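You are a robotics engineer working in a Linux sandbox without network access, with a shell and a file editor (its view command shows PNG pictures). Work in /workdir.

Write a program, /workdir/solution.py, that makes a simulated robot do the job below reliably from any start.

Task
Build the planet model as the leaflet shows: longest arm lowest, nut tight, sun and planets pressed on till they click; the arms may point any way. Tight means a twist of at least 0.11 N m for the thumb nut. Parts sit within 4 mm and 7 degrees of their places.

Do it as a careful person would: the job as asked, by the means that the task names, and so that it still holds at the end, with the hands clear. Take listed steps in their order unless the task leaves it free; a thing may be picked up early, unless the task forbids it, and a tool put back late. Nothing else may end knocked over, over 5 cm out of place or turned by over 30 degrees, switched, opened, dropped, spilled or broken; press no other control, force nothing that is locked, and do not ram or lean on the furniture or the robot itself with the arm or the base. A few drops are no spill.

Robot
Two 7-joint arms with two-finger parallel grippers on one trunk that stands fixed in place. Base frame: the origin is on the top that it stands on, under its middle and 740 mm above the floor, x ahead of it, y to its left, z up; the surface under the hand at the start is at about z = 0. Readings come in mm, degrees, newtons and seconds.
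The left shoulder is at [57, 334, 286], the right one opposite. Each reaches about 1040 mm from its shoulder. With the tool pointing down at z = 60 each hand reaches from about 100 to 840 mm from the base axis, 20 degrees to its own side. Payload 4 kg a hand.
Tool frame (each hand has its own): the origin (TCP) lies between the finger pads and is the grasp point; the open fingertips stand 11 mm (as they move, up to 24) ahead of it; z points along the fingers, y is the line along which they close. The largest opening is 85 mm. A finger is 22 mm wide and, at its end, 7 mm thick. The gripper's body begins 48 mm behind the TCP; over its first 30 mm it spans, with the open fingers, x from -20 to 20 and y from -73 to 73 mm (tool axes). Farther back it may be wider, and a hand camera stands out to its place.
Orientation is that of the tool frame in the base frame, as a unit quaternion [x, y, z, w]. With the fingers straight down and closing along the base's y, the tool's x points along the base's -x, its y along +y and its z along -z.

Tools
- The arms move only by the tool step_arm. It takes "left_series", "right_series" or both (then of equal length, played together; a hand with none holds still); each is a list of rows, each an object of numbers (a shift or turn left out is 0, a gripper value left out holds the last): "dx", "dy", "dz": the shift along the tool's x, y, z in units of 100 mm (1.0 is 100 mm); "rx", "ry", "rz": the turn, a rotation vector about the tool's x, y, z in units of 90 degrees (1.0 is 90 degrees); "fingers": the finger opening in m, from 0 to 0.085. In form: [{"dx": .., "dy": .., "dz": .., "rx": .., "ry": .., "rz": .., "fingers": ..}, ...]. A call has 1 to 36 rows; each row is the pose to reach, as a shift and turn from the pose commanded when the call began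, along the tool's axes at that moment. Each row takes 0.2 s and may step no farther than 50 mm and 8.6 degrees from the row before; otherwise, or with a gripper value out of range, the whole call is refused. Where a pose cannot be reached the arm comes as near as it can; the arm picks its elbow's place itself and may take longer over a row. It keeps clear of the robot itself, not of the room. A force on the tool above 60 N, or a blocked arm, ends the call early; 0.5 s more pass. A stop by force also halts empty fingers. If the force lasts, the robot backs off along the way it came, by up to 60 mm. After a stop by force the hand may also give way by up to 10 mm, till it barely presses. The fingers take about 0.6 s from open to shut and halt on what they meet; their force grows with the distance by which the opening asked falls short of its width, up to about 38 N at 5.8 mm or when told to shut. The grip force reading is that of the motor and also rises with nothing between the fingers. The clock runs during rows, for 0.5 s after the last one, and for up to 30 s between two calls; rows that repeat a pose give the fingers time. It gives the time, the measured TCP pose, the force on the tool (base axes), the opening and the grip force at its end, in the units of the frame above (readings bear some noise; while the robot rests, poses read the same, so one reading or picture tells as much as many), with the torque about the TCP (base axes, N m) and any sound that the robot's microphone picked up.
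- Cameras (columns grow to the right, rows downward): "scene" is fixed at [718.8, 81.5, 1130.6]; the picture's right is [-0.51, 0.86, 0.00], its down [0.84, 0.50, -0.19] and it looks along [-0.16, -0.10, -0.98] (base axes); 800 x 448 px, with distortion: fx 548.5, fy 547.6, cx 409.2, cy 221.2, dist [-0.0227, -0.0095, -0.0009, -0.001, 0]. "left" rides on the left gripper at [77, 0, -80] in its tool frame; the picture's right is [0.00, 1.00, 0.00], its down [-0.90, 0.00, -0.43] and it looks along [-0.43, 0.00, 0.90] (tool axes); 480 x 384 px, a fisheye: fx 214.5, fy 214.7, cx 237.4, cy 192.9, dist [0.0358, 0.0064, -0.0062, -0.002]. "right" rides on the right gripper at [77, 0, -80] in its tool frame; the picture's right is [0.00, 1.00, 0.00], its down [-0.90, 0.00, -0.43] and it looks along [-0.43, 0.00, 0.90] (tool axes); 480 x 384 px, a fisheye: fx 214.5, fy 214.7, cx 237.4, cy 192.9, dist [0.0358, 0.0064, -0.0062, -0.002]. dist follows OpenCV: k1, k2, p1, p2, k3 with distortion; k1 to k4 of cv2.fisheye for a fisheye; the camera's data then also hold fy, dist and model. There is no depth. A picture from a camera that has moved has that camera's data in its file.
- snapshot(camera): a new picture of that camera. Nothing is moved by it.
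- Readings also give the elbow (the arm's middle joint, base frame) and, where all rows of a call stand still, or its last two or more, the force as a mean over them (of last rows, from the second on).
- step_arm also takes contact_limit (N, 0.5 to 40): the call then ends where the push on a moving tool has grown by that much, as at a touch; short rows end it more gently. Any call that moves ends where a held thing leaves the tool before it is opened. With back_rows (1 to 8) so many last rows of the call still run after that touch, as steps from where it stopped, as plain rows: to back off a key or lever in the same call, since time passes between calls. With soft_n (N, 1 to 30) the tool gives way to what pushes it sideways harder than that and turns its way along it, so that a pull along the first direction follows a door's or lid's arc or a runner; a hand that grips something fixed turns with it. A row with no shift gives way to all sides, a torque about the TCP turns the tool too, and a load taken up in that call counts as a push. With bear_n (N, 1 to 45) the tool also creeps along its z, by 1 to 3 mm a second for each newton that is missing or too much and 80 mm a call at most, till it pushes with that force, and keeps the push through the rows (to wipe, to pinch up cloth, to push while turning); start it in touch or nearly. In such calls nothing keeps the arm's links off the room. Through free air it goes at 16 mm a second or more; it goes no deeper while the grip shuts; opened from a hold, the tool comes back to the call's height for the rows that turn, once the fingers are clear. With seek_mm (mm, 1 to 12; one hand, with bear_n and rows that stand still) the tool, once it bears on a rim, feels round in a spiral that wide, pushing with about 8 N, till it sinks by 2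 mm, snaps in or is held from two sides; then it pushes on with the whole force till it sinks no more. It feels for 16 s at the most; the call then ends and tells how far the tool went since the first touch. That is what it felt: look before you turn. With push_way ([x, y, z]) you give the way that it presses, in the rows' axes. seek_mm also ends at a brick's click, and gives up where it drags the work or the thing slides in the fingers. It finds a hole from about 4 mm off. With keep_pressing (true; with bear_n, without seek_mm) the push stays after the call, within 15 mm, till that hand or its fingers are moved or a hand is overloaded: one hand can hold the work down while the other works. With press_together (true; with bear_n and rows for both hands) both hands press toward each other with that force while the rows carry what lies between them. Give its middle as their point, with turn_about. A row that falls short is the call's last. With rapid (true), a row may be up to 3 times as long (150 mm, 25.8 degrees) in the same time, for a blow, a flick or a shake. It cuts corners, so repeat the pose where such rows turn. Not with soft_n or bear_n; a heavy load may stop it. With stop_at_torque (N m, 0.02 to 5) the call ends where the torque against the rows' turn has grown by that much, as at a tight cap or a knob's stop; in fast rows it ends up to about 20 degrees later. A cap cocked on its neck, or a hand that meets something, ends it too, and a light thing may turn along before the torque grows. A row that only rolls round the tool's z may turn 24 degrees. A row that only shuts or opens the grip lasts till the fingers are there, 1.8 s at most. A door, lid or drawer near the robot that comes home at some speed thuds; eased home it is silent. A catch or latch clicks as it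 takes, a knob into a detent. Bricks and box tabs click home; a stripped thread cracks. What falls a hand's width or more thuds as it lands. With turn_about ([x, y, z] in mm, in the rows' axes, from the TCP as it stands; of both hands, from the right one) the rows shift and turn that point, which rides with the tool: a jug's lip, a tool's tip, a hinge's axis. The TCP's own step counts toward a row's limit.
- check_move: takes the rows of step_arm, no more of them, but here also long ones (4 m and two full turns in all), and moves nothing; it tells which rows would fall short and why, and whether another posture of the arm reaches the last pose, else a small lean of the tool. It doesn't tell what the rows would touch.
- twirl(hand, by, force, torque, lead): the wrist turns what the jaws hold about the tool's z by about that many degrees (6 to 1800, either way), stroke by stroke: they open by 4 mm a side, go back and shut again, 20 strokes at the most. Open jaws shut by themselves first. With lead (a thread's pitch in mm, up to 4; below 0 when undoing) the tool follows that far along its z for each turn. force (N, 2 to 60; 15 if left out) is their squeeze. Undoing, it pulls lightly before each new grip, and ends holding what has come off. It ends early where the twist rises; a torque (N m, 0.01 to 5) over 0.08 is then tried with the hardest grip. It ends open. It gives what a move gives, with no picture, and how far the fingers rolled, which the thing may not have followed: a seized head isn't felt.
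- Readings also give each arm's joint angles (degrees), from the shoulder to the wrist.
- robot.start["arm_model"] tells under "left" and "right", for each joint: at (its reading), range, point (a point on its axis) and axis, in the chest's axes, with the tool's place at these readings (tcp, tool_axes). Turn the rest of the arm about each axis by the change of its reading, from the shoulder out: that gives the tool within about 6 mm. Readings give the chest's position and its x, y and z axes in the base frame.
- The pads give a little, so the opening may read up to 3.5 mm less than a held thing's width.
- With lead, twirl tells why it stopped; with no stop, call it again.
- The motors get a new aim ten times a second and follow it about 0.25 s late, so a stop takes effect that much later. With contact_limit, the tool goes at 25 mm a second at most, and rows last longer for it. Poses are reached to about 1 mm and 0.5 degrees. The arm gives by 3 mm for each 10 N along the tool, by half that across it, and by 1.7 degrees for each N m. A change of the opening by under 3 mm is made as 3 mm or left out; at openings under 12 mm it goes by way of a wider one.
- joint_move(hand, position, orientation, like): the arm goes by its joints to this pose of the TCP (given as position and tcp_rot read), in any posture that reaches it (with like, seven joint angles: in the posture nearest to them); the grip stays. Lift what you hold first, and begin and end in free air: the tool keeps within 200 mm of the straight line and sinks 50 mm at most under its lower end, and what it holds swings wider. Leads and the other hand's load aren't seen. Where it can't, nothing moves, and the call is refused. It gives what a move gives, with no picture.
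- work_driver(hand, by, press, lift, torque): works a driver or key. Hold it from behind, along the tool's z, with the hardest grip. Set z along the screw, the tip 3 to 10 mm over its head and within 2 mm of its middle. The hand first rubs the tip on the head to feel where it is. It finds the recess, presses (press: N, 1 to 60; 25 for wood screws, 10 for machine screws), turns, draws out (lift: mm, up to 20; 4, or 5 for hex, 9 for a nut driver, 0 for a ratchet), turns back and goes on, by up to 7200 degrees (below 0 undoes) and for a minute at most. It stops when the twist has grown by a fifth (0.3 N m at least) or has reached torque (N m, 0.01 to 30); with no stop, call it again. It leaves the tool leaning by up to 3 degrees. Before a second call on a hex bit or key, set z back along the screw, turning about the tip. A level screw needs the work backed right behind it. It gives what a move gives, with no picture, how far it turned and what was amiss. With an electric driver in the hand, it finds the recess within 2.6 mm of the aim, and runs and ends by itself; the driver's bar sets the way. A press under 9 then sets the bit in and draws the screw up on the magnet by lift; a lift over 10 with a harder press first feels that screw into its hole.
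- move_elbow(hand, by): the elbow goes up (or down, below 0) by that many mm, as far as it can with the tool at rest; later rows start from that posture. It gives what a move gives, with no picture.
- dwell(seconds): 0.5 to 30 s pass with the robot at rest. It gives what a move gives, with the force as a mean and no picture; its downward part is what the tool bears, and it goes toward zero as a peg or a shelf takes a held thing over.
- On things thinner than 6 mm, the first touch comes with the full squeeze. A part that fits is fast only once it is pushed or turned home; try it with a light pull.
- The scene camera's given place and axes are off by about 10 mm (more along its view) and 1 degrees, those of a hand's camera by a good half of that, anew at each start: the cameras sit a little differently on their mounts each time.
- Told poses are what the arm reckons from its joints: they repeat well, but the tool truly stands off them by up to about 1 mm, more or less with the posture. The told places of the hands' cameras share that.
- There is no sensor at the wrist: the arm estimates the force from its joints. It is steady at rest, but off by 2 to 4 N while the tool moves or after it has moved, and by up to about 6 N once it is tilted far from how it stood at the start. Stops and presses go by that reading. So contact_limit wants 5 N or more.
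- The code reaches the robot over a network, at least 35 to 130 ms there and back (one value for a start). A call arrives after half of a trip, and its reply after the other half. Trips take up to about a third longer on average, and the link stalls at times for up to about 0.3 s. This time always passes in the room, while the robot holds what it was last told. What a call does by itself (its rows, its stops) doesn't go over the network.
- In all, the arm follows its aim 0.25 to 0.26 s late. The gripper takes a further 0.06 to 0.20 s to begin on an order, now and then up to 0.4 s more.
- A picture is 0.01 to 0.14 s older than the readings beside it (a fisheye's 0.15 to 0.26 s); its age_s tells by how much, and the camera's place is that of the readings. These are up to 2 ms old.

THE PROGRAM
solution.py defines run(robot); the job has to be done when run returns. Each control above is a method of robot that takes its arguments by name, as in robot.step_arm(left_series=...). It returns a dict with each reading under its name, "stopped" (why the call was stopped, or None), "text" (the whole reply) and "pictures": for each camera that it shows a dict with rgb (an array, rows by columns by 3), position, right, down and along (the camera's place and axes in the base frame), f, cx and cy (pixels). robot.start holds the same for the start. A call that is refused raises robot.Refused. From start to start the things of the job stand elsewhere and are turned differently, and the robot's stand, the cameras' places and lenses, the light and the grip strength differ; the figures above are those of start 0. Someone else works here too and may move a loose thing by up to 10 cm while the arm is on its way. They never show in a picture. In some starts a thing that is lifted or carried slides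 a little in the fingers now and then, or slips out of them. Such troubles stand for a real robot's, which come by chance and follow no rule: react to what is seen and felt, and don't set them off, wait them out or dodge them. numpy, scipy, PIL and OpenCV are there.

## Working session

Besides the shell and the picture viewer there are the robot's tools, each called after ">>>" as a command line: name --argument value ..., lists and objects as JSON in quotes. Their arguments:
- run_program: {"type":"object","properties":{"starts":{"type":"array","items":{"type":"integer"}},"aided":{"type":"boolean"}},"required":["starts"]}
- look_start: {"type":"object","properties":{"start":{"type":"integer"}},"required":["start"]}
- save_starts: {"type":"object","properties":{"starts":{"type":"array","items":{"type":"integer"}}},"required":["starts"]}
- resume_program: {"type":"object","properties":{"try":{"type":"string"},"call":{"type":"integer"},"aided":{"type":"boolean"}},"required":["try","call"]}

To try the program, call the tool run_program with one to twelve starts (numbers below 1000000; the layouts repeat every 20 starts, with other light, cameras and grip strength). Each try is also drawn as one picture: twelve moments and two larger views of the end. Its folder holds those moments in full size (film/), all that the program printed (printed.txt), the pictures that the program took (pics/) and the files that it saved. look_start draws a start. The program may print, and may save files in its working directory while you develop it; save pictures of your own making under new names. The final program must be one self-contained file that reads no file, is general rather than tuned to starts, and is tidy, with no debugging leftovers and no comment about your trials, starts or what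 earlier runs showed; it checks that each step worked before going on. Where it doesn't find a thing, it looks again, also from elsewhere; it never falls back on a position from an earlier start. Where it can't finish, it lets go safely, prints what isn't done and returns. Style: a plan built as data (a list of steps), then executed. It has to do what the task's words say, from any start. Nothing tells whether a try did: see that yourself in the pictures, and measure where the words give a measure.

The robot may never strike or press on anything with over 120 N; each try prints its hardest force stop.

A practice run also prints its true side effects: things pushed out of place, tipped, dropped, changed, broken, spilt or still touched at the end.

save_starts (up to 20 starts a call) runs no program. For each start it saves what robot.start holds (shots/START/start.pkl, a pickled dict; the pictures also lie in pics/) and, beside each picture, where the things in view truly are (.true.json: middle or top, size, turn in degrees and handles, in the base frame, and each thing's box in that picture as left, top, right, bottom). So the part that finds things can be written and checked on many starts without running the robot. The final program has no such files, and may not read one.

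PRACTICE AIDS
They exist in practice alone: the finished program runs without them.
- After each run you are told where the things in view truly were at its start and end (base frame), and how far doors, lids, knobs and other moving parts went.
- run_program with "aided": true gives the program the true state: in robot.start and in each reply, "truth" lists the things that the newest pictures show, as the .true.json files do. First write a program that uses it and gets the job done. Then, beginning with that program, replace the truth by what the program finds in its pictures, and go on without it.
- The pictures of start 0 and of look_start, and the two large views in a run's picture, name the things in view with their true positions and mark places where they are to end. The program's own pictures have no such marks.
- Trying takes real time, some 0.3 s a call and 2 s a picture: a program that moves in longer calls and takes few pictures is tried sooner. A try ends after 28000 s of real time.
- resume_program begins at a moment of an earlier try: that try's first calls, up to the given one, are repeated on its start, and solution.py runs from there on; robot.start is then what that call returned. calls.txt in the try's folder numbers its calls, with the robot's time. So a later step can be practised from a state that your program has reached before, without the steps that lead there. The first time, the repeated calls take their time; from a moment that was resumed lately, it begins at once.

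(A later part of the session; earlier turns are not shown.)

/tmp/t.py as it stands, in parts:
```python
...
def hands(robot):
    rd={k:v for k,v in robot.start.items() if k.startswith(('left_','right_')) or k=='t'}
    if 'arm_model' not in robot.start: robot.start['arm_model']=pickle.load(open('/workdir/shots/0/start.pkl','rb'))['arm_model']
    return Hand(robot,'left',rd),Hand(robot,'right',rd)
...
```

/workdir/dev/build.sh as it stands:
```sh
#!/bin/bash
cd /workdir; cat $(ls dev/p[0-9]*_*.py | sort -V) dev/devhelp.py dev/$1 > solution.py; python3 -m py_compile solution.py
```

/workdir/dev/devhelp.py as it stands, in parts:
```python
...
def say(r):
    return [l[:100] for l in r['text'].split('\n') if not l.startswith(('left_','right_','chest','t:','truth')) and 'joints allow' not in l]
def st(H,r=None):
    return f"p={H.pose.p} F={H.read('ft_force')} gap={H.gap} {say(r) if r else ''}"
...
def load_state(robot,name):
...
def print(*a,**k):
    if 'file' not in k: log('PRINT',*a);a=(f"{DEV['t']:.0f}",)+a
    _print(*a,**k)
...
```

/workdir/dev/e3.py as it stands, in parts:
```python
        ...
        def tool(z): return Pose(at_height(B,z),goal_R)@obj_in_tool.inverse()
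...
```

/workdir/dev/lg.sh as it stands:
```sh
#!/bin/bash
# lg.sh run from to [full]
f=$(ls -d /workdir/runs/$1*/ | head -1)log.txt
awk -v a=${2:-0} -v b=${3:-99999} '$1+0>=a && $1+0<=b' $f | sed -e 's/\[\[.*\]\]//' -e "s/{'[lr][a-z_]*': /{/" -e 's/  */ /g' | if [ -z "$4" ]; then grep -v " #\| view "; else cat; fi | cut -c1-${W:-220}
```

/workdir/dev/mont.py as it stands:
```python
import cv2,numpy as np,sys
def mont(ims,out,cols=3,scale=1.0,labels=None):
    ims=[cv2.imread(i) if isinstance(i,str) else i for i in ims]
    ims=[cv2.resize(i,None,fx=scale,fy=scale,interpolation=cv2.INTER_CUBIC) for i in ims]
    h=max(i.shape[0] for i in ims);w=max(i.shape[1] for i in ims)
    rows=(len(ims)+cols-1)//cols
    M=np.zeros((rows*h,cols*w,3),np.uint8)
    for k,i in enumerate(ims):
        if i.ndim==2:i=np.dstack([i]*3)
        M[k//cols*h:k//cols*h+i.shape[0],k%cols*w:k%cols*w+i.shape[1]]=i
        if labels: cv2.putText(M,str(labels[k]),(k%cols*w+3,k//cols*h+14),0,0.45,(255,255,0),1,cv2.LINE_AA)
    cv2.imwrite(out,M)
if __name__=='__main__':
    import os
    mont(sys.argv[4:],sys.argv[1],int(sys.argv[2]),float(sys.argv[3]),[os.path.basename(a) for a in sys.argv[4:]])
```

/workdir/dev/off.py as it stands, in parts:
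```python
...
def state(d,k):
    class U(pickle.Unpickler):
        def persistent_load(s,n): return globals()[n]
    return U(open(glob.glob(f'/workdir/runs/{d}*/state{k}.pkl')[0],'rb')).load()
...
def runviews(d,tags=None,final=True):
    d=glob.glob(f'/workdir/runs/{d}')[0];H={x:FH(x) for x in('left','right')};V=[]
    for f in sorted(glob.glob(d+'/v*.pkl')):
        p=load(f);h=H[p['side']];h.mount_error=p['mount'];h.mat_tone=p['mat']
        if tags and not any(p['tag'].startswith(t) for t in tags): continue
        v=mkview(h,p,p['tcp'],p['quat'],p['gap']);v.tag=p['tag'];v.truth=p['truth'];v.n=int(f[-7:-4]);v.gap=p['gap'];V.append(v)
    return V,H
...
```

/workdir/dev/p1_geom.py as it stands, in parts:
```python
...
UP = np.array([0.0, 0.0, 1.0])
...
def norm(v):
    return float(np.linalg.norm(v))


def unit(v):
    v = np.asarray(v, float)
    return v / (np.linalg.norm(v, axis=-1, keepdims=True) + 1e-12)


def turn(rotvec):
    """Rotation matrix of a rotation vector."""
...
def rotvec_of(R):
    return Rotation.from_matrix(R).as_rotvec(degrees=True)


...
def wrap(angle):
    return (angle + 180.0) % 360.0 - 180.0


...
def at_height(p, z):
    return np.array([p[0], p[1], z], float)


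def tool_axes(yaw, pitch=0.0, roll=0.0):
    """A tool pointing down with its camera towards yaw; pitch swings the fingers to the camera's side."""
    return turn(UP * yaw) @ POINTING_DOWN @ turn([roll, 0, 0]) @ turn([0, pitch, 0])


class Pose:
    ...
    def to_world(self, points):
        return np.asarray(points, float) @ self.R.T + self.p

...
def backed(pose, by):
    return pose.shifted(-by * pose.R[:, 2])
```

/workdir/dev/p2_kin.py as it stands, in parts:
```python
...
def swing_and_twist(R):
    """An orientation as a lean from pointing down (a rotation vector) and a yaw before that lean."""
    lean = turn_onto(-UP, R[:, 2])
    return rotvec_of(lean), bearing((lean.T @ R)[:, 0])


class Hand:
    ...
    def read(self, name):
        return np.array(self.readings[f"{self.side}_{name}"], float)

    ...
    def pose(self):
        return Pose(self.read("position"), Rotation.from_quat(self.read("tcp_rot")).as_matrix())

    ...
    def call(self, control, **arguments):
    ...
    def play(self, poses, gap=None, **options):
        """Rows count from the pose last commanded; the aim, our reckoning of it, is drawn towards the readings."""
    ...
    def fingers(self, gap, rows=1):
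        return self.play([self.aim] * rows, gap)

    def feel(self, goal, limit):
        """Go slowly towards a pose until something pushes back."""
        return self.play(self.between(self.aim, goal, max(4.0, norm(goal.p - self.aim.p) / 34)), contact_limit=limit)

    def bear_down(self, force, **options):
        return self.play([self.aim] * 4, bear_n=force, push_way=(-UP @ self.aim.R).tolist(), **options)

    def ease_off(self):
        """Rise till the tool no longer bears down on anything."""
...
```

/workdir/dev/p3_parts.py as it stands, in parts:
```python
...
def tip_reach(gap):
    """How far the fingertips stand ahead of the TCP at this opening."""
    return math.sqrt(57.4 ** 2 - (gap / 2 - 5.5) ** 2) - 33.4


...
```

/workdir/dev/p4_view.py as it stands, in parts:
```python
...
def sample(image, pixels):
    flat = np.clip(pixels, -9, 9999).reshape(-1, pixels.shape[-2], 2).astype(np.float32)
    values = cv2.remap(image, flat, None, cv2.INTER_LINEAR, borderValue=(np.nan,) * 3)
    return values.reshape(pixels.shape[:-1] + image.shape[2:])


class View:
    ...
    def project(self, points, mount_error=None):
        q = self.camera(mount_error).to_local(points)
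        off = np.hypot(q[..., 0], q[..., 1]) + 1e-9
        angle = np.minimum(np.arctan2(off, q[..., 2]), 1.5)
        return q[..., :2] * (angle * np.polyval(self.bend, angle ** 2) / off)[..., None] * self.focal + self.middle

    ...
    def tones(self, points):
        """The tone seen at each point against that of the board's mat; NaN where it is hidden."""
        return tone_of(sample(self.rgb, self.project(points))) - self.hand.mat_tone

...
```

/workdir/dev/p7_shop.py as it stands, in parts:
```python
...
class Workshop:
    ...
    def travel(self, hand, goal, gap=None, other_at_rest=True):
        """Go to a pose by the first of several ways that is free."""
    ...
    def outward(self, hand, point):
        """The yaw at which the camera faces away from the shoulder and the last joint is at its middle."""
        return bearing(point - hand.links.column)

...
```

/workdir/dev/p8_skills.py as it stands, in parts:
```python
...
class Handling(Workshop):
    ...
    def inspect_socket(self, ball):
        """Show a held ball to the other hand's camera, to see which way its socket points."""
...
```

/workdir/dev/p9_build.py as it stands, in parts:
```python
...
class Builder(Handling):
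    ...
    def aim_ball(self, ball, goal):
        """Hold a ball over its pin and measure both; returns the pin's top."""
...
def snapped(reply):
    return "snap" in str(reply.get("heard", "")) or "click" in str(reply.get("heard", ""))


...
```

```bash
cd /workdir/dev; cat > pr.sh <<'E'
./lg.sh $1 ${2:-0} ${3:-99999} f | grep "'contact': 6\|bear_n\| truth \|aim_ball.*->\|inspect_socket.*->\|PRINT" | sed "s/the force on the tool.*//; s/\[ *-\?[0-9]* -\?[0-9]* -\?[0-9]* .*dr.*//; s/, 'push_wa': 3//; s/step_ //; s/\.0//g; s/the [a-z]* tool went since the first touch//; s/stopped in row.*//" | awk '/ truth /{sub(/^[0-9]* truth/,""); printf "%s", $0; next} {printf "\n%s", $0}' | sed "s/'del base', //; s/'[A-Za-z ]*', \[/[/g; s/,//g" | cut -c1-${W:-200}
E
chmod +x pr.sh; ./pr.sh 028
```

```text
1286 = inspect_socket Jupiter -> None <[ 0.3 -0. 15.3] tilt180@82 x@-15> (0.3s)
1310 = aim_ball Jupiter <[ 516. -130.1 125. ] tilt0@0 x@120> -> [ 514.86 -130.67 116.38] [0.83 [-1.12 -0.53 0.38]] (0.3s)
1315 #55 l {2 'contact': 6} p=[ 515.1 -131. 141.5] F=[-1.1 0.1 2.6] gap=29.7 []  ([480 -20 74] 0 90) ([516 -131 126] 0 1) ([495 -66 85] 0 -72)
1317 #56 l {4 'bear_n': 9} p=[ 515.6 -132.1 138.6] F=[-1.2 -0.8 6.9] gap=29.7 []  ([480 -20 74] 0 90) ([516 -132 122] 1 1) ([495 -67 84] 2 -72)
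1318 #57 l {4 'bear_n': 12} p=[ 515.7 -132.4 136.9] F=[ 0.6 -1.3 10.9] gap=29.7 []  ([480 -20 74] 0 90) ([516 -132 121] 1 1) ([495 -67 84] 3 -72)
1320 #58 l {4 'bear_n': 15} p=[ 516.4 -132.3 136.3] F=[ 0.4 -1. 13.5] gap=29.7 []  ([480 -20 74] 0 90) ([517 -132 120] 1 1) ([496 -67 84] 3 -72)
1321 #59 l {4 'bear_n': 18} p=[ 516.5 -132.4 135.2] F=[ 0.3 -0.4 17. ] gap=29.7 ['heard: snap']  ([480 -20 74] 0 90) ([517 -132 119] 1 1) ([496 -67 83] 3 -72)
1372 = inspect_socket Saturn -> None <[-0.3 -0. 14.3] tilt178@9 x@75> (0.3s)
1388 = aim_ball Saturn <[352.9 59.7 121.7] tilt0@0 x@-110> -> [353.73 611 115.89] [0.81 [ 0.8 1.34 -0.11]] (0.2s)
1393 #119 l {2 'contact': 6} p=[352.8 61.8 137.8] F=[-2.2 0.5 1.9] gap=37.2 [' ([480 -20 74] 0 90) ([354 61 123] 2 -14) ([425 16 81] 0 147)
1395 #120 l {4 'bear_n': 9} p=[351.5 62.3 133.3] F=[-6.3 4.6 7.1] gap=37.2 []  ([480 -20 74] 0 90) ([352 62 118] 1 -14) ([424 16 79] 2 147)
1396 #121 l {4 'bear_n': 12} p=[351.3 62.2 132.3] F=[-7.8 5.6 10.9] gap=37.2 []  ([480 -20 74] 0 90) ([352 62 117] 1 -14) ([424 16 79] 2 147)
1398 #122 l {4 'bear_n': 15} p=[351.1 62.4 131.4] F=[-9.3 5.6 14.3] gap=37.2 []  ([480 -20 74] 0 90) ([352 62 117] 1 -14) ([424 16 79] 3 147)
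1399 #123 l {4 'bear_n': 18} p=[350.9 62.4 129.8] F=[-8.7 5.4 15.8] gap=36.9 ['heard: snap']  ([480 -20 74] 0 90) ([351 62 115] 1 -14) ([424 16 78] 3 148)
1453 = inspect_socket Uranus -> None <[-0.2 -0. 15.6] tilt180@-44 x@60> (0.3s)
1477 = aim_ball Uranus <[ 436.3 -195.4 120. ] tilt0@0 x@20> -> [ 435.79 -196.21 115.97] [0.85 [-0.56 -0.77 -03]] (0.3s)
1479 #191 l {3 'contact': 6} p=[ 435.9 -195.8 136.7] F=[-1.8 0.5 2.3] gap=20.7 []  ([480 -20 74] 0 90) ([436 -196 120] 0 -38) ([461 -98 76] 0 -104)
1481 #192 l {4 'bear_n': 9} p=[ 435.7 -197.3 131.9] F=[-1.4 -1.5 5.4] gap=20.7 []  ([480 -20 74] 0 90) ([436 -197 116] 0 -38) ([461 -99 74] 2 -104)
1482 #193 l {4 'bear_n': 12} p=[ 436.4 -197.9 129.7] F=[-3. -1.2 9.8] gap=20.7 []  ([480 -20 74] 0 90) ([437 -198 114] 1 -38) ([461 -100 74] 3 -104)
1484 #194 l {4 'bear_n': 15} p=[ 436.5 -198.6 127.7] F=[-2.5 -1. 13.9] gap=20.7 ['heard: snap']  ([480 -20 74] 0 90) ([437 -199 112] 1 -38) ([461 -100 73] 3 -104)
1537 = inspect_socket Neptune -> None <[ 0.5 -0. 15.4] tilt180@105 x@-60> (0.2s)
1552 = aim_ball Neptune <[543.5 175.1 120. ] tilt0@0 x@-50> -> [5441 174.24 116.27] [0.85 [ 0.53 -0.91 0.27]] (0.2s)
1557 #254 l {3 'contact': 6} p=[544.6 174.7 136.9] F=[-0.8 0.9 3.7] gap=20.1 []  ([480 -20 74] 0 90) ([545 175 120] 0 -33) ([510 68 72] 0 72)
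1558 #255 l {4 'bear_n': 9} p=[544.8 175.9 132.1] F=[-0.1 3.1 4.4] gap=20.1 []  ([480 -20 74] 0 90) ([545 176 116] 0 -33) ([510 69 70] 2 72)
1559 #256 l {4 'bear_n': 12} p=[546.5 176.3 129. ] F=[-0.1 3.1 10.5] gap=20.1 ['heard: snap']  ([480 -20 74] 0 90) ([547 177 113] 0 -33) ([511 69 69] 2 71)
1610 = inspect_socket sun -> None <[ 0.1 -0. 12.7] tilt180@-23 x@-45> (0.2s)
1625 = aim_ball sun <[480.1 -19.8 153.7] tilt0@0 x@10> -> [479.96 -20.19 140. ] [10 10] (0.2s)
1628 #309 l {4 'contact': 6} p=[479.7 -20.7 166.8] F=[-0.7 -0.3 1.3] gap=47.1 []  ([480 -20 74] 0 90)
1630 #310 l {4 'bear_n': 9} p=[480. -20.3 164.1] F=[-1.4 0.3 8.1] gap=47.1 []  ([480 -20 74] 0 90)
1631 #311 l {4 'bear_n': 12} p=[480.3 -20.3 164. ] F=[-1.5 -0.1 12.5] gap=46.8 []  ([480 -20 74] 0 90)
1632 #312 l {4 'bear_n': 15} p=[480.5 -20.4 164. ] F=[-2.9 0.6 15.8] gap=46.8 []  ([480 -20 74] 0 90)
1634 #313 l {4 'bear_n': 18} p=[480.5 -20.5 163.9] F=[-3.4 1. 17.5] gap=46.8 []  ([480 -20 74] 0 90)
1635 #314 l {4 'bear_n': 21} p=[480.5 -20.5 163.9] F=[-4.4 1.7 20.8] gap=46.8 []  ([480 -20 74] 0 90)
1636 #315 l {4 'bear_n': 24} p=[480.5 -20.5 163.9] F=[-5.4 2.5 24.1] gap=46.8 []  ([480 -20 74] 0 90)
1638 #316 l {4 'bear_n': 28} p=[480.6 -20.4 163.9] F=[-6.3 3.2 27.3] gap=46.8 []  ([480 -20 74] 0 90)
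1639 #317 l {4 'bear_n': 33} p=[480.2 -20.5 162.8] F=[-8.9 5.4 32.7] gap=46.8 ['heard: snap']  ([480 -20 74] 0 90)
1647 PRINT end 326 calls 40 views
```

View /workdir/runs/028_start0/film.png

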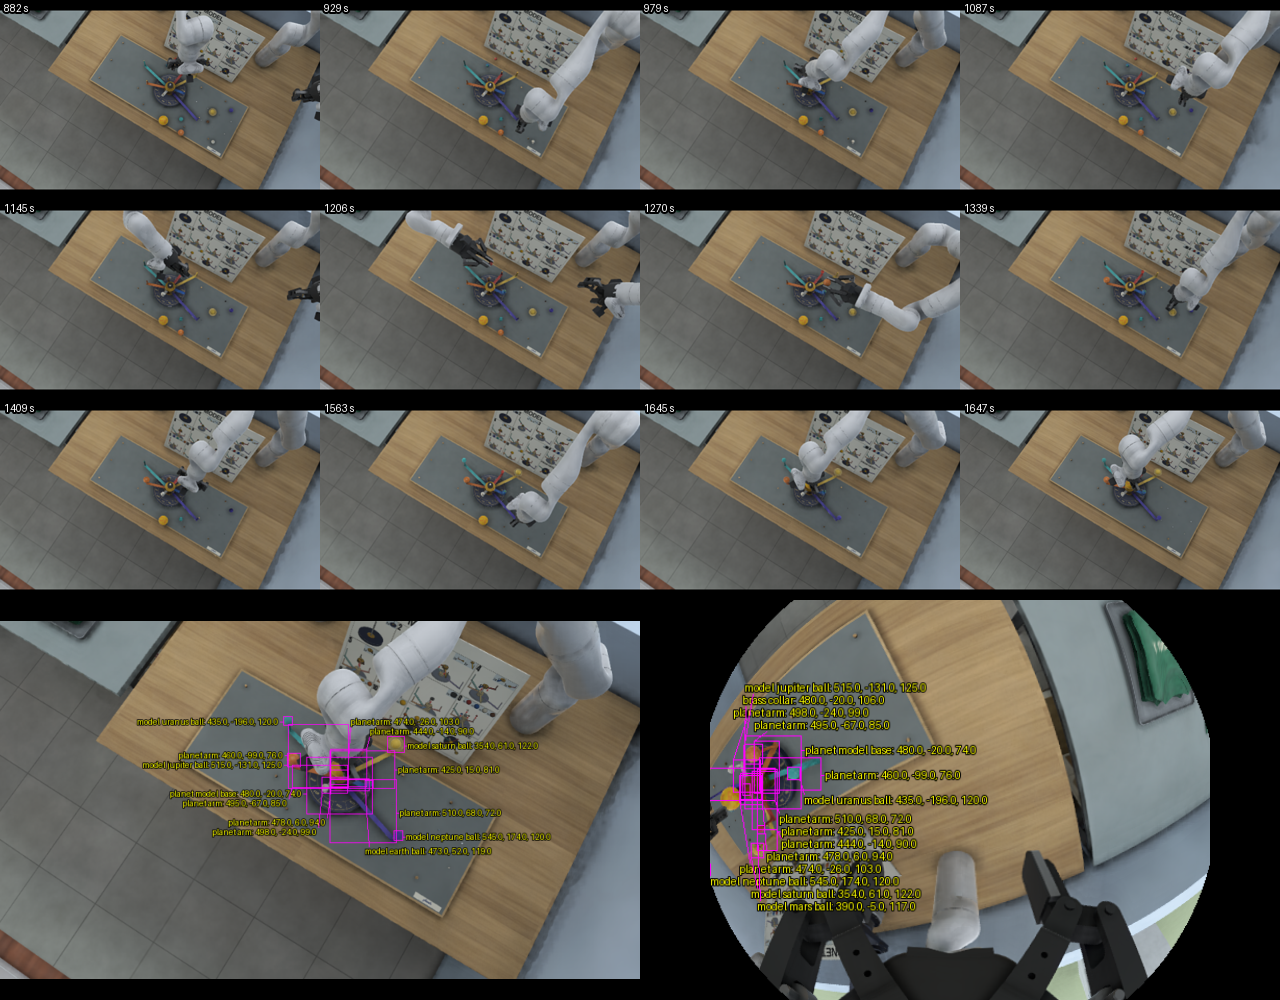

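```bash
cd /workdir/dev && cat > e7.py <<'E'
def run(robot):
    b=Builder(robot);h=b.hands[0]
    for f in (9,12,15,18,21,24,27,30,33,36):
        r=h.bear_down(f,soft_n=2)
        print(f,st(h,r),rotvec_of(h.pose.R@b.hands[0].aim.R.T),swing_and_twist(h.pose.R))
        if snapped(r): break
    for r in h.ease_off(): print(r['left_position'],r['left_ft_force'])
E
./build.sh e7.py
```

```text
(no output)
```

>>> resume_program --try "028_start0" --call 1143

```text
start 0: the program ran to its end; ended at 1643 s after 12 calls; force stops 0; side effects: planets sun is still touched; picture: runs/029_start0/film.png
truly, at the start (base frame, mm): planet model base middle [480.0, -20.0, 74.0], turned 90.0 degrees; planet arm middle [379.0, -285.0, 52.0], turned 90.0 degrees; planet arm middle [437.0, -251.0, 47.0], turned -90.0 degrees; planet arm middle [458.0, -476.0, 43.0], turned -88.0 degrees; planet arm middle [553.0, -219.0, 38.0], turned -90.0 degrees; planet arm middle [611.0, -341.0, 34.0], turned 90.0 degrees; planet arm middle [367.0, 196.0, 29.0], turned 126.0 degrees; planet arm middle [355.0, 361.0, 25.0], turned -177.0 degrees; planet arm middle [660.0, -85.0, 18.0], turned 75.0 degrees; brass collar middle [521.0, 395.0, 10.0], turned -6.0 degrees; model neptune ball middle [408.0, 306.0, 18.0], turned 17.0 degrees; model uranus ball middle [580.0, 107.0, 18.0], turned -58.0 degrees; model saturn ball middle [466.0, 228.0, 20.0], turned 94.0 degrees; model jupiter ball middle [640.0, 140.0, 23.0], turned -119.0 degrees; model mars ball middle [309.0, -83.0, 7.0], turned 132.0 degrees; model earth ball middle [367.0, -100.0, 17.0], turned 157.0 degrees
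truly, at the end (base frame, mm): planet model base middle [480.0, -20.0, 74.0], turned 90.0 degrees; planet arm middle [509.0, 68.0, 72.0], turned 72.0 degrees; planet arm middle [460.0, -99.0, 76.0], turned -104.0 degrees; planet arm middle [425.0, 15.0, 81.0], turned 147.0 degrees; planet arm middle [495.0, -67.0, 85.0], turned -73.0 degrees; planet arm middle [444.0, -14.0, 90.0], turned 170.0 degrees; planet arm middle [477.0, 6.0, 94.0], turned 96.0 degrees; planet arm middle [497.0, -24.0, 99.0], turned -11.0 degrees; planet arm middle [474.0, -26.0, 103.0], turned -137.0 degrees; brass collar middle [480.0, -20.0, 106.0], turned 171.0 degrees; model neptune ball middle [545.0, 174.0, 120.0], turned -33.0 degrees; model uranus ball middle [435.0, -196.0, 120.0], turned -38.0 degrees; model saturn ball middle [354.0, 61.0, 122.0], turned -13.0 degrees; model jupiter ball middle [515.0, -131.0, 125.0], turned 0.0 degrees; model mars ball middle [390.0, -5.0, 117.0], turned 147.0 degrees; model earth ball middle [473.0, 52.0, 119.0], turned -64.0 degrees
1630 9 p=[480.  -20.4 164.1] F=[-1.4  0.3  8.1] gap=47.1 [] [0. 0. 0.] (array([-0.25, -0.04,  0.  ]), -35.16619425085224)
1631 12 p=[480.3 -20.4 164. ] F=[-1.6 -0.2 12.5] gap=46.8 [] [0. 0. 0.] (array([-0.54, -0.19,  0.  ]), -35.16619425085224)
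1632 15 p=[480.5 -20.5 164. ] F=[-2.9  0.6 15.9] gap=46.8 [] [0. 0. 0.] (array([-0.54, -0.19,  0.  ]), -35.16619425085224)
1634 18 p=[480.4 -20.7 163.9] F=[-2.2  1.3 17.3] gap=46.8 [] [0. 0. 0.] (array([-0.47, -0.33,  0.  ]), -35.16619425085224)
1635 21 p=[480.4 -20.6 163.9] F=[-2.   0.7 20.2] gap=46.8 [] [0. 0. 0.] (array([-0.5 , -0.44,  0.  ]), -35.16619425085225)
1636 24 p=[480.4 -20.6 163.9] F=[-2.2  0.3 23. ] gap=46.8 [] [0. 0. 0.] (array([-0.79, -0.59,  0.  ]), -35.16619425085226)
1638 27 p=[480.2 -20.5 163.8] F=[-0.8  0.  26.2] gap=46.8 [] [0. 0. 0.] (array([-0.75, -0.84,  0.  ]), -35.166194250852236)
1639 30 p=[480.  -20.2 162.9] F=[-2.2 -0.3 28.4] gap=46.8 ['heard: snap'] [0. 0. 0.] (array([-0.75, -0.84,  0.  ]), -35.166194250852236)
1643 [480.0, -20.2, 162.9] [1.4, -4.4, 13.2]
1643 [480.0, -20.2, 162.9] [2.2, -4.5, 7.0]
1643 [480.0, -20.2, 162.9] [3.3, -5.3, 3.7]
1643 [480.0, -20.2, 162.9] [3.9, -5.9, 2.1]
```

```bash
cd /workdir/dev; cat > t.py <<'E'
exec(open('/workdir/dev/off.py').read())
b=state('024',0);room=b.room
best=[]
V,H=runviews('024_start0')
c=room.leaflet.to_world([0,0,150])
sc=[]
for v in V:
    g=room.leaflet.to_world([(0,y,z) for y in(-200,0,200) for z in(20,150,290)])
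    sc.append(np.isfinite(v.tones(g)[:,0]).mean()**2/norm(v.eye-c)*max(0,unit(v.eye-c)@room.leaflet.R[:,0]))
y,z=np.meshgrid(np.arange(-230,230,.35),np.arange(320,-10,-.35))
G=room.leaflet.to_world(np.stack([0*y,y,z],-1))
v=V[int(np.argmax(sc))];print(v.n,v.eye)
im=np.nan_to_num(sample(v.whole,v.project(G)))[...,::-1]
cv2.imwrite('/tmp/a.png',np.clip(im*1.3,0,255).astype(np.uint8))
E
python3 t.py; ls /tmp/*.png | head -40; ls /workdir
```

```text
22 [346.56358007   8.52225497 294.86432467]
/tmp/a.png
/tmp/b.png
/tmp/leaf.png
/tmp/m0.png
/tmp/m1.png
/tmp/m2.png
__pycache__
dev
pics
runs
shots
solution.py
start0
```

View /tmp/a.png

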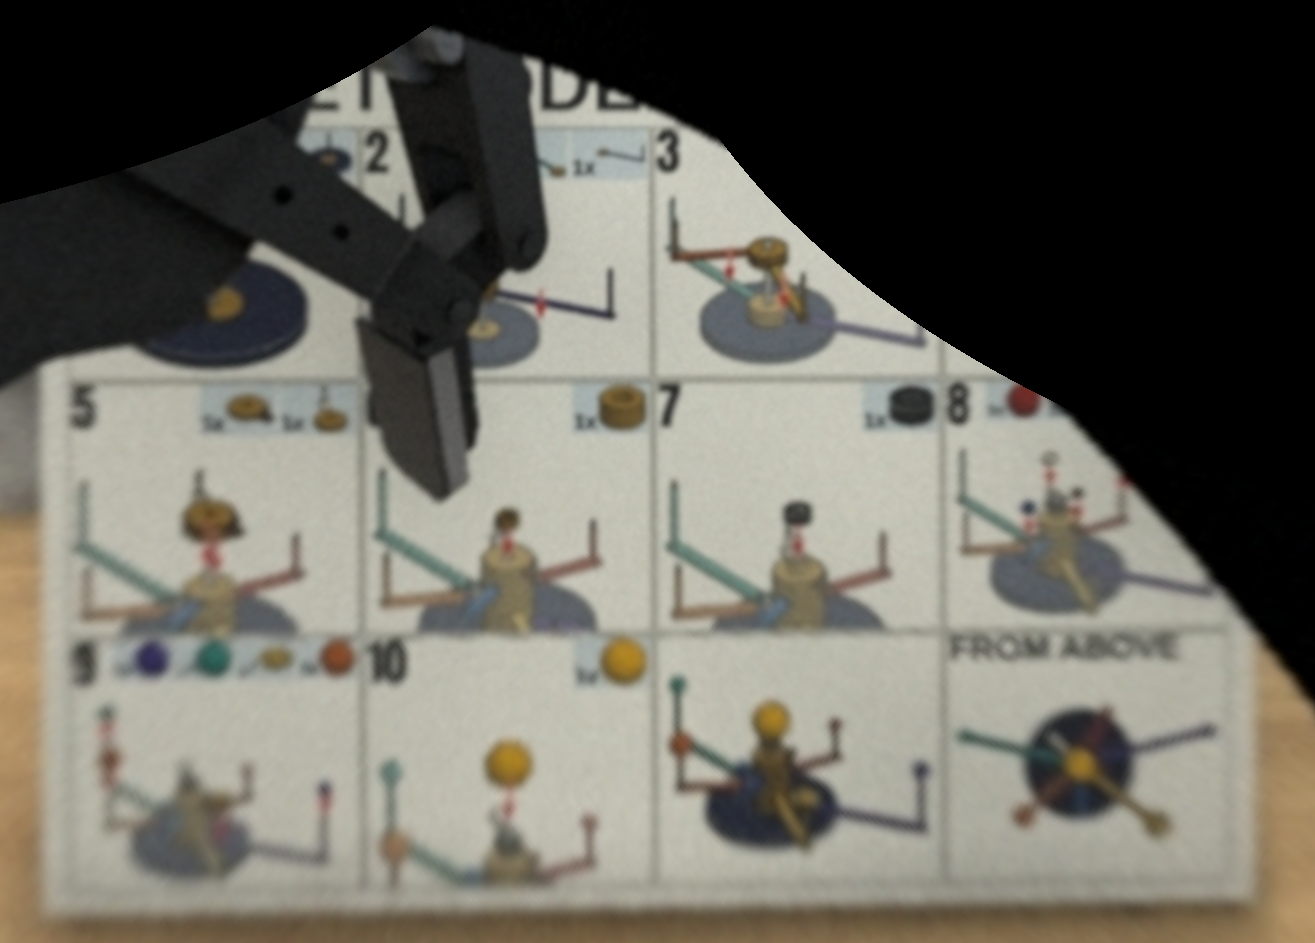

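```bash
cd /workdir/dev && grep STEP ../runs/028_start0/log.txt; ./lg.sh 024 672 882 f | grep twirl | cut -c1-400 | sed 's/gap=.*\[.\(stop\)/\1/'; cat > e7.py <<'E'
def run(robot):
    b=load_state(robot,'/workdir/runs/028_start0/state19.pkl');h=b.hands[0];DEV['b']=b
    pose=Pose(at_height(b.post,122+tip_reach(27)),tool_axes(b.outward(h,b.post)))
    b.travel(h,backed(pose,40),36)
    h.feel(pose,7)
    def tw(**k):
        r=h.call('twirl',hand='left',**k);print(k,r['fingers rolled'],r['stopped'],r.get('heard'),h.read('moment'),h.pose.p,[l for l in say(r) if 'rolled' not in l and 'stopped' not in l])
    def man(step,n):
        h.fingers(0);L=[];m0=h.read('moment')[2];y0=swing_and_twist(h.pose.R)[1]
        for i in range(n):
            r=h.play([Pose(h.aim.p,turn(UP*-step)@h.aim.R)]*3);L.append('%.1f:%.3f'%(wrap(y0-swing_and_twist(h.pose.R)[1]),h.read('moment')[2]-m0)+str(r.get('heard','')))
            if abs(h.read('moment')[2]-m0)>1.2: break
        print('man',*L);h.fingers(36)
    tw(by=30,torque=0.11,lead=1.0)
    tw(by=30,torque=0.2,lead=1.0)
    man(-2,16)
    man(2,30)
    for t in(0.3,0.45,0.6,0.8,1.2): tw(by=60,torque=t,lead=1.0)
E
./build.sh e7.py
```

```text
0 STEP 15 press Jupiter on after call 0
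1331 STEP 16 press Saturn on after call 69
1407 STEP 17 press Uranus on after call 132
1494 STEP 18 press Neptune on after call 204
1570 STEP 19 press the sun on after call 267
739 #536 r twirl {'by': 720, 'lead': 1.0, 'torque': 0.2} p=[480. -19.6 145.1] F=[ 0.9 0.5 -0.8] gap=41.7 ['fingers rolled: 720.0', 'strokes: 5'] [ 61 42 43 86 -31 64 -155]
797 #537 r twirl {'by': 720, 'lead': 1.0, 'torque': 0.2} p=[480.5 -20. 142.9] F=[ 0. 0.5 -1.4] gap=41.7 ['fingers rolled: 720.0', 'strokes: 5'] [ 58 41 39 86 -28 62 -157]
856 #538 r twirl {'by': 720, 'lead': 1.0, 'torque': 0.2} p=[480. -20.4 140.8] F=[ 0.7 -0.3 -1.1] gap=41.7 ['fingers rolled: 720.0', 'strokes: 5'] [ 58 41 38 87 -28 61 -158]
876 #539 r twirl {'by': 720, 'lead': 1.0, 'torque': 0.2} p=[480. -20.2 140.8] F=[ 0.1 0.6 -2.3] gap=42.0 ['fingers rolled: 2.0', 'strokes: 2', 'stopped: the twist at the wrist rose to the torque asked for'] [ 32 38 -7 86
```

>>> resume_program --try "028_start0" --call 1101

```text
start 0: the program ran to its end; ended at 1706 s after 60 calls; force stops 0; side effects: none; picture: runs/030_start0/film.png
truly, at the start (base frame, mm): planet model base middle [480.0, -20.0, 74.0], turned 90.0 degrees; planet arm middle [379.0, -285.0, 52.0], turned 90.0 degrees; planet arm middle [437.0, -251.0, 47.0], turned -90.0 degrees; planet arm middle [458.0, -476.0, 43.0], turned -88.0 degrees; planet arm middle [553.0, -219.0, 38.0], turned -90.0 degrees; planet arm middle [611.0, -341.0, 34.0], turned 90.0 degrees; planet arm middle [367.0, 196.0, 29.0], turned 126.0 degrees; planet arm middle [355.0, 361.0, 25.0], turned -177.0 degrees; planet arm middle [660.0, -85.0, 18.0], turned 75.0 degrees; brass collar middle [521.0, 395.0, 10.0], turned -6.0 degrees; model neptune ball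 middle [408.0, 306.0, 18.0], turned 17.0 degrees; model uranus ball middle [580.0, 107.0, 18.0], turned -58.0 degrees; model saturn ball middle [466.0, 228.0, 20.0], turned 94.0 degrees; model jupiter ball middle [640.0, 140.0, 23.0], turned -119.0 degrees; model mars ball middle [309.0, -83.0, 7.0], turned 132.0 degrees; model earth ball middle [367.0, -100.0, 17.0], turned 157.0 degrees
truly, at the end (base frame, mm): planet model base middle [480.0, -20.0, 74.0], turned 90.0 degrees; planet arm middle [510.0, 68.0, 72.0], turned 72.0 degrees; planet arm middle [460.0, -99.0, 76.0], turned -104.0 degrees; planet arm middle [425.0, 15.0, 81.0], turned 147.0 degrees; planet arm middle [495.0, -67.0, 85.0], turned -73.0 degrees; planet arm middle [444.0, -14.0, 90.0], turned 170.0 degrees; planet arm middle [477.0, 6.0, 94.0], turned 96.0 degrees; planet arm middle [497.0, -24.0, 99.0], turned -11.0 degrees; planet arm middle [474.0, -26.0, 103.0], turned -137.0 degrees; brass collar middle [480.0, -20.0, 106.0], turned 171.0 degrees; model neptune ball middle [545.0, 174.0, 120.0], turned -33.0 degrees; model uranus ball middle [435.0, -196.0, 120.0], turned -38.0 degrees; model saturn ball middle [354.0, 61.0, 122.0], turned -14.0 degrees; model jupiter ball middle [515.0, -131.0, 125.0], turned 0.0 degrees; model mars ball middle [390.0, -4.0, 117.0], turned 147.0 degrees; model earth ball middle [473.0, 52.0, 119.0], turned -64.0 degrees
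1588 {'by': 30, 'torque': 0.11, 'lead': 1.0} 1.0 the twist at the wrist rose to the torque asked for None [ 0.09 -0.26  0.02] [479.4 -19.9 145.6] ['strokes: 2']
1600 {'by': 30, 'torque': 0.2, 'lead': 1.0} 1.0 the twist at the wrist rose to the torque asked for None [-0.06 -0.23 -0.1 ] [479.6 -19.7 145.6] ['strokes: 2']
1619 man -1.6:-0.250 -3.7:-0.200 -5.7:-0.200 -7.9:-0.120 -9.6:-0.050 -11.8:-0.110 -13.8:-0.110 -15.9:-0.090 -17.8:-0.060 -19.7:0.030 -22.0:0.000 -24.0:0.180 -26.1:0.150 -27.9:0.030 -30.2:0.090 -32.2:0.020
1656 man 2.2:-0.030 4.0:0.000 6.0:0.090 8.2:0.030 9.8:-0.030 11.9:0.020 14.1:0.030 15.9:0.040 17.7:-0.020 19.9:0.070 21.8:0.120 23.8:0.100 25.8:0.070 27.8:0.170 29.9:0.250 31.6:0.250 33.3:0.570 35.3:0.560 37.3:0.420 39.3:0.470 41.5:0.450 43.7:0.230 45.8:0.190 47.6:0.240 49.9:0.160 51.8:0.210 53.9:0.120 56.0:0.000 57.8:0.210 59.3:0.520
1669 {'by': 60, 'torque': 0.3, 'lead': 1.0} 1.0 the twist at the wrist rose to the torque asked for None [-0.14 -0.28 -0.21] [479.7 -19.7 145.6] ['strokes: 2']
1680 {'by': 60, 'torque': 0.45, 'lead': 1.0} 1.0 the twist at the wrist rose to the torque asked for None [-0.03 -0.1   0.01] [479.6 -19.2 145.6] ['strokes: 2']
1692 {'by': 60, 'torque': 0.6, 'lead': 1.0} 1.0 the twist at the wrist rose to the torque asked for None [ 0.02 -0.3  -0.05] [479.7 -19.1 145.6] ['strokes: 2']
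1700 {'by': 60, 'torque': 0.8, 'lead': 1.0} 60.0 None None [ 0.   -0.32 -0.1 ] [480.8 -19.6 145.5] ['strokes: 1']
1706 {'by': 60, 'torque': 1.2, 'lead': 1.0} 60.0 None None [-0.17 -0.13 -0.04] [481.2 -20.9 145.5] ['strokes: 1']
```

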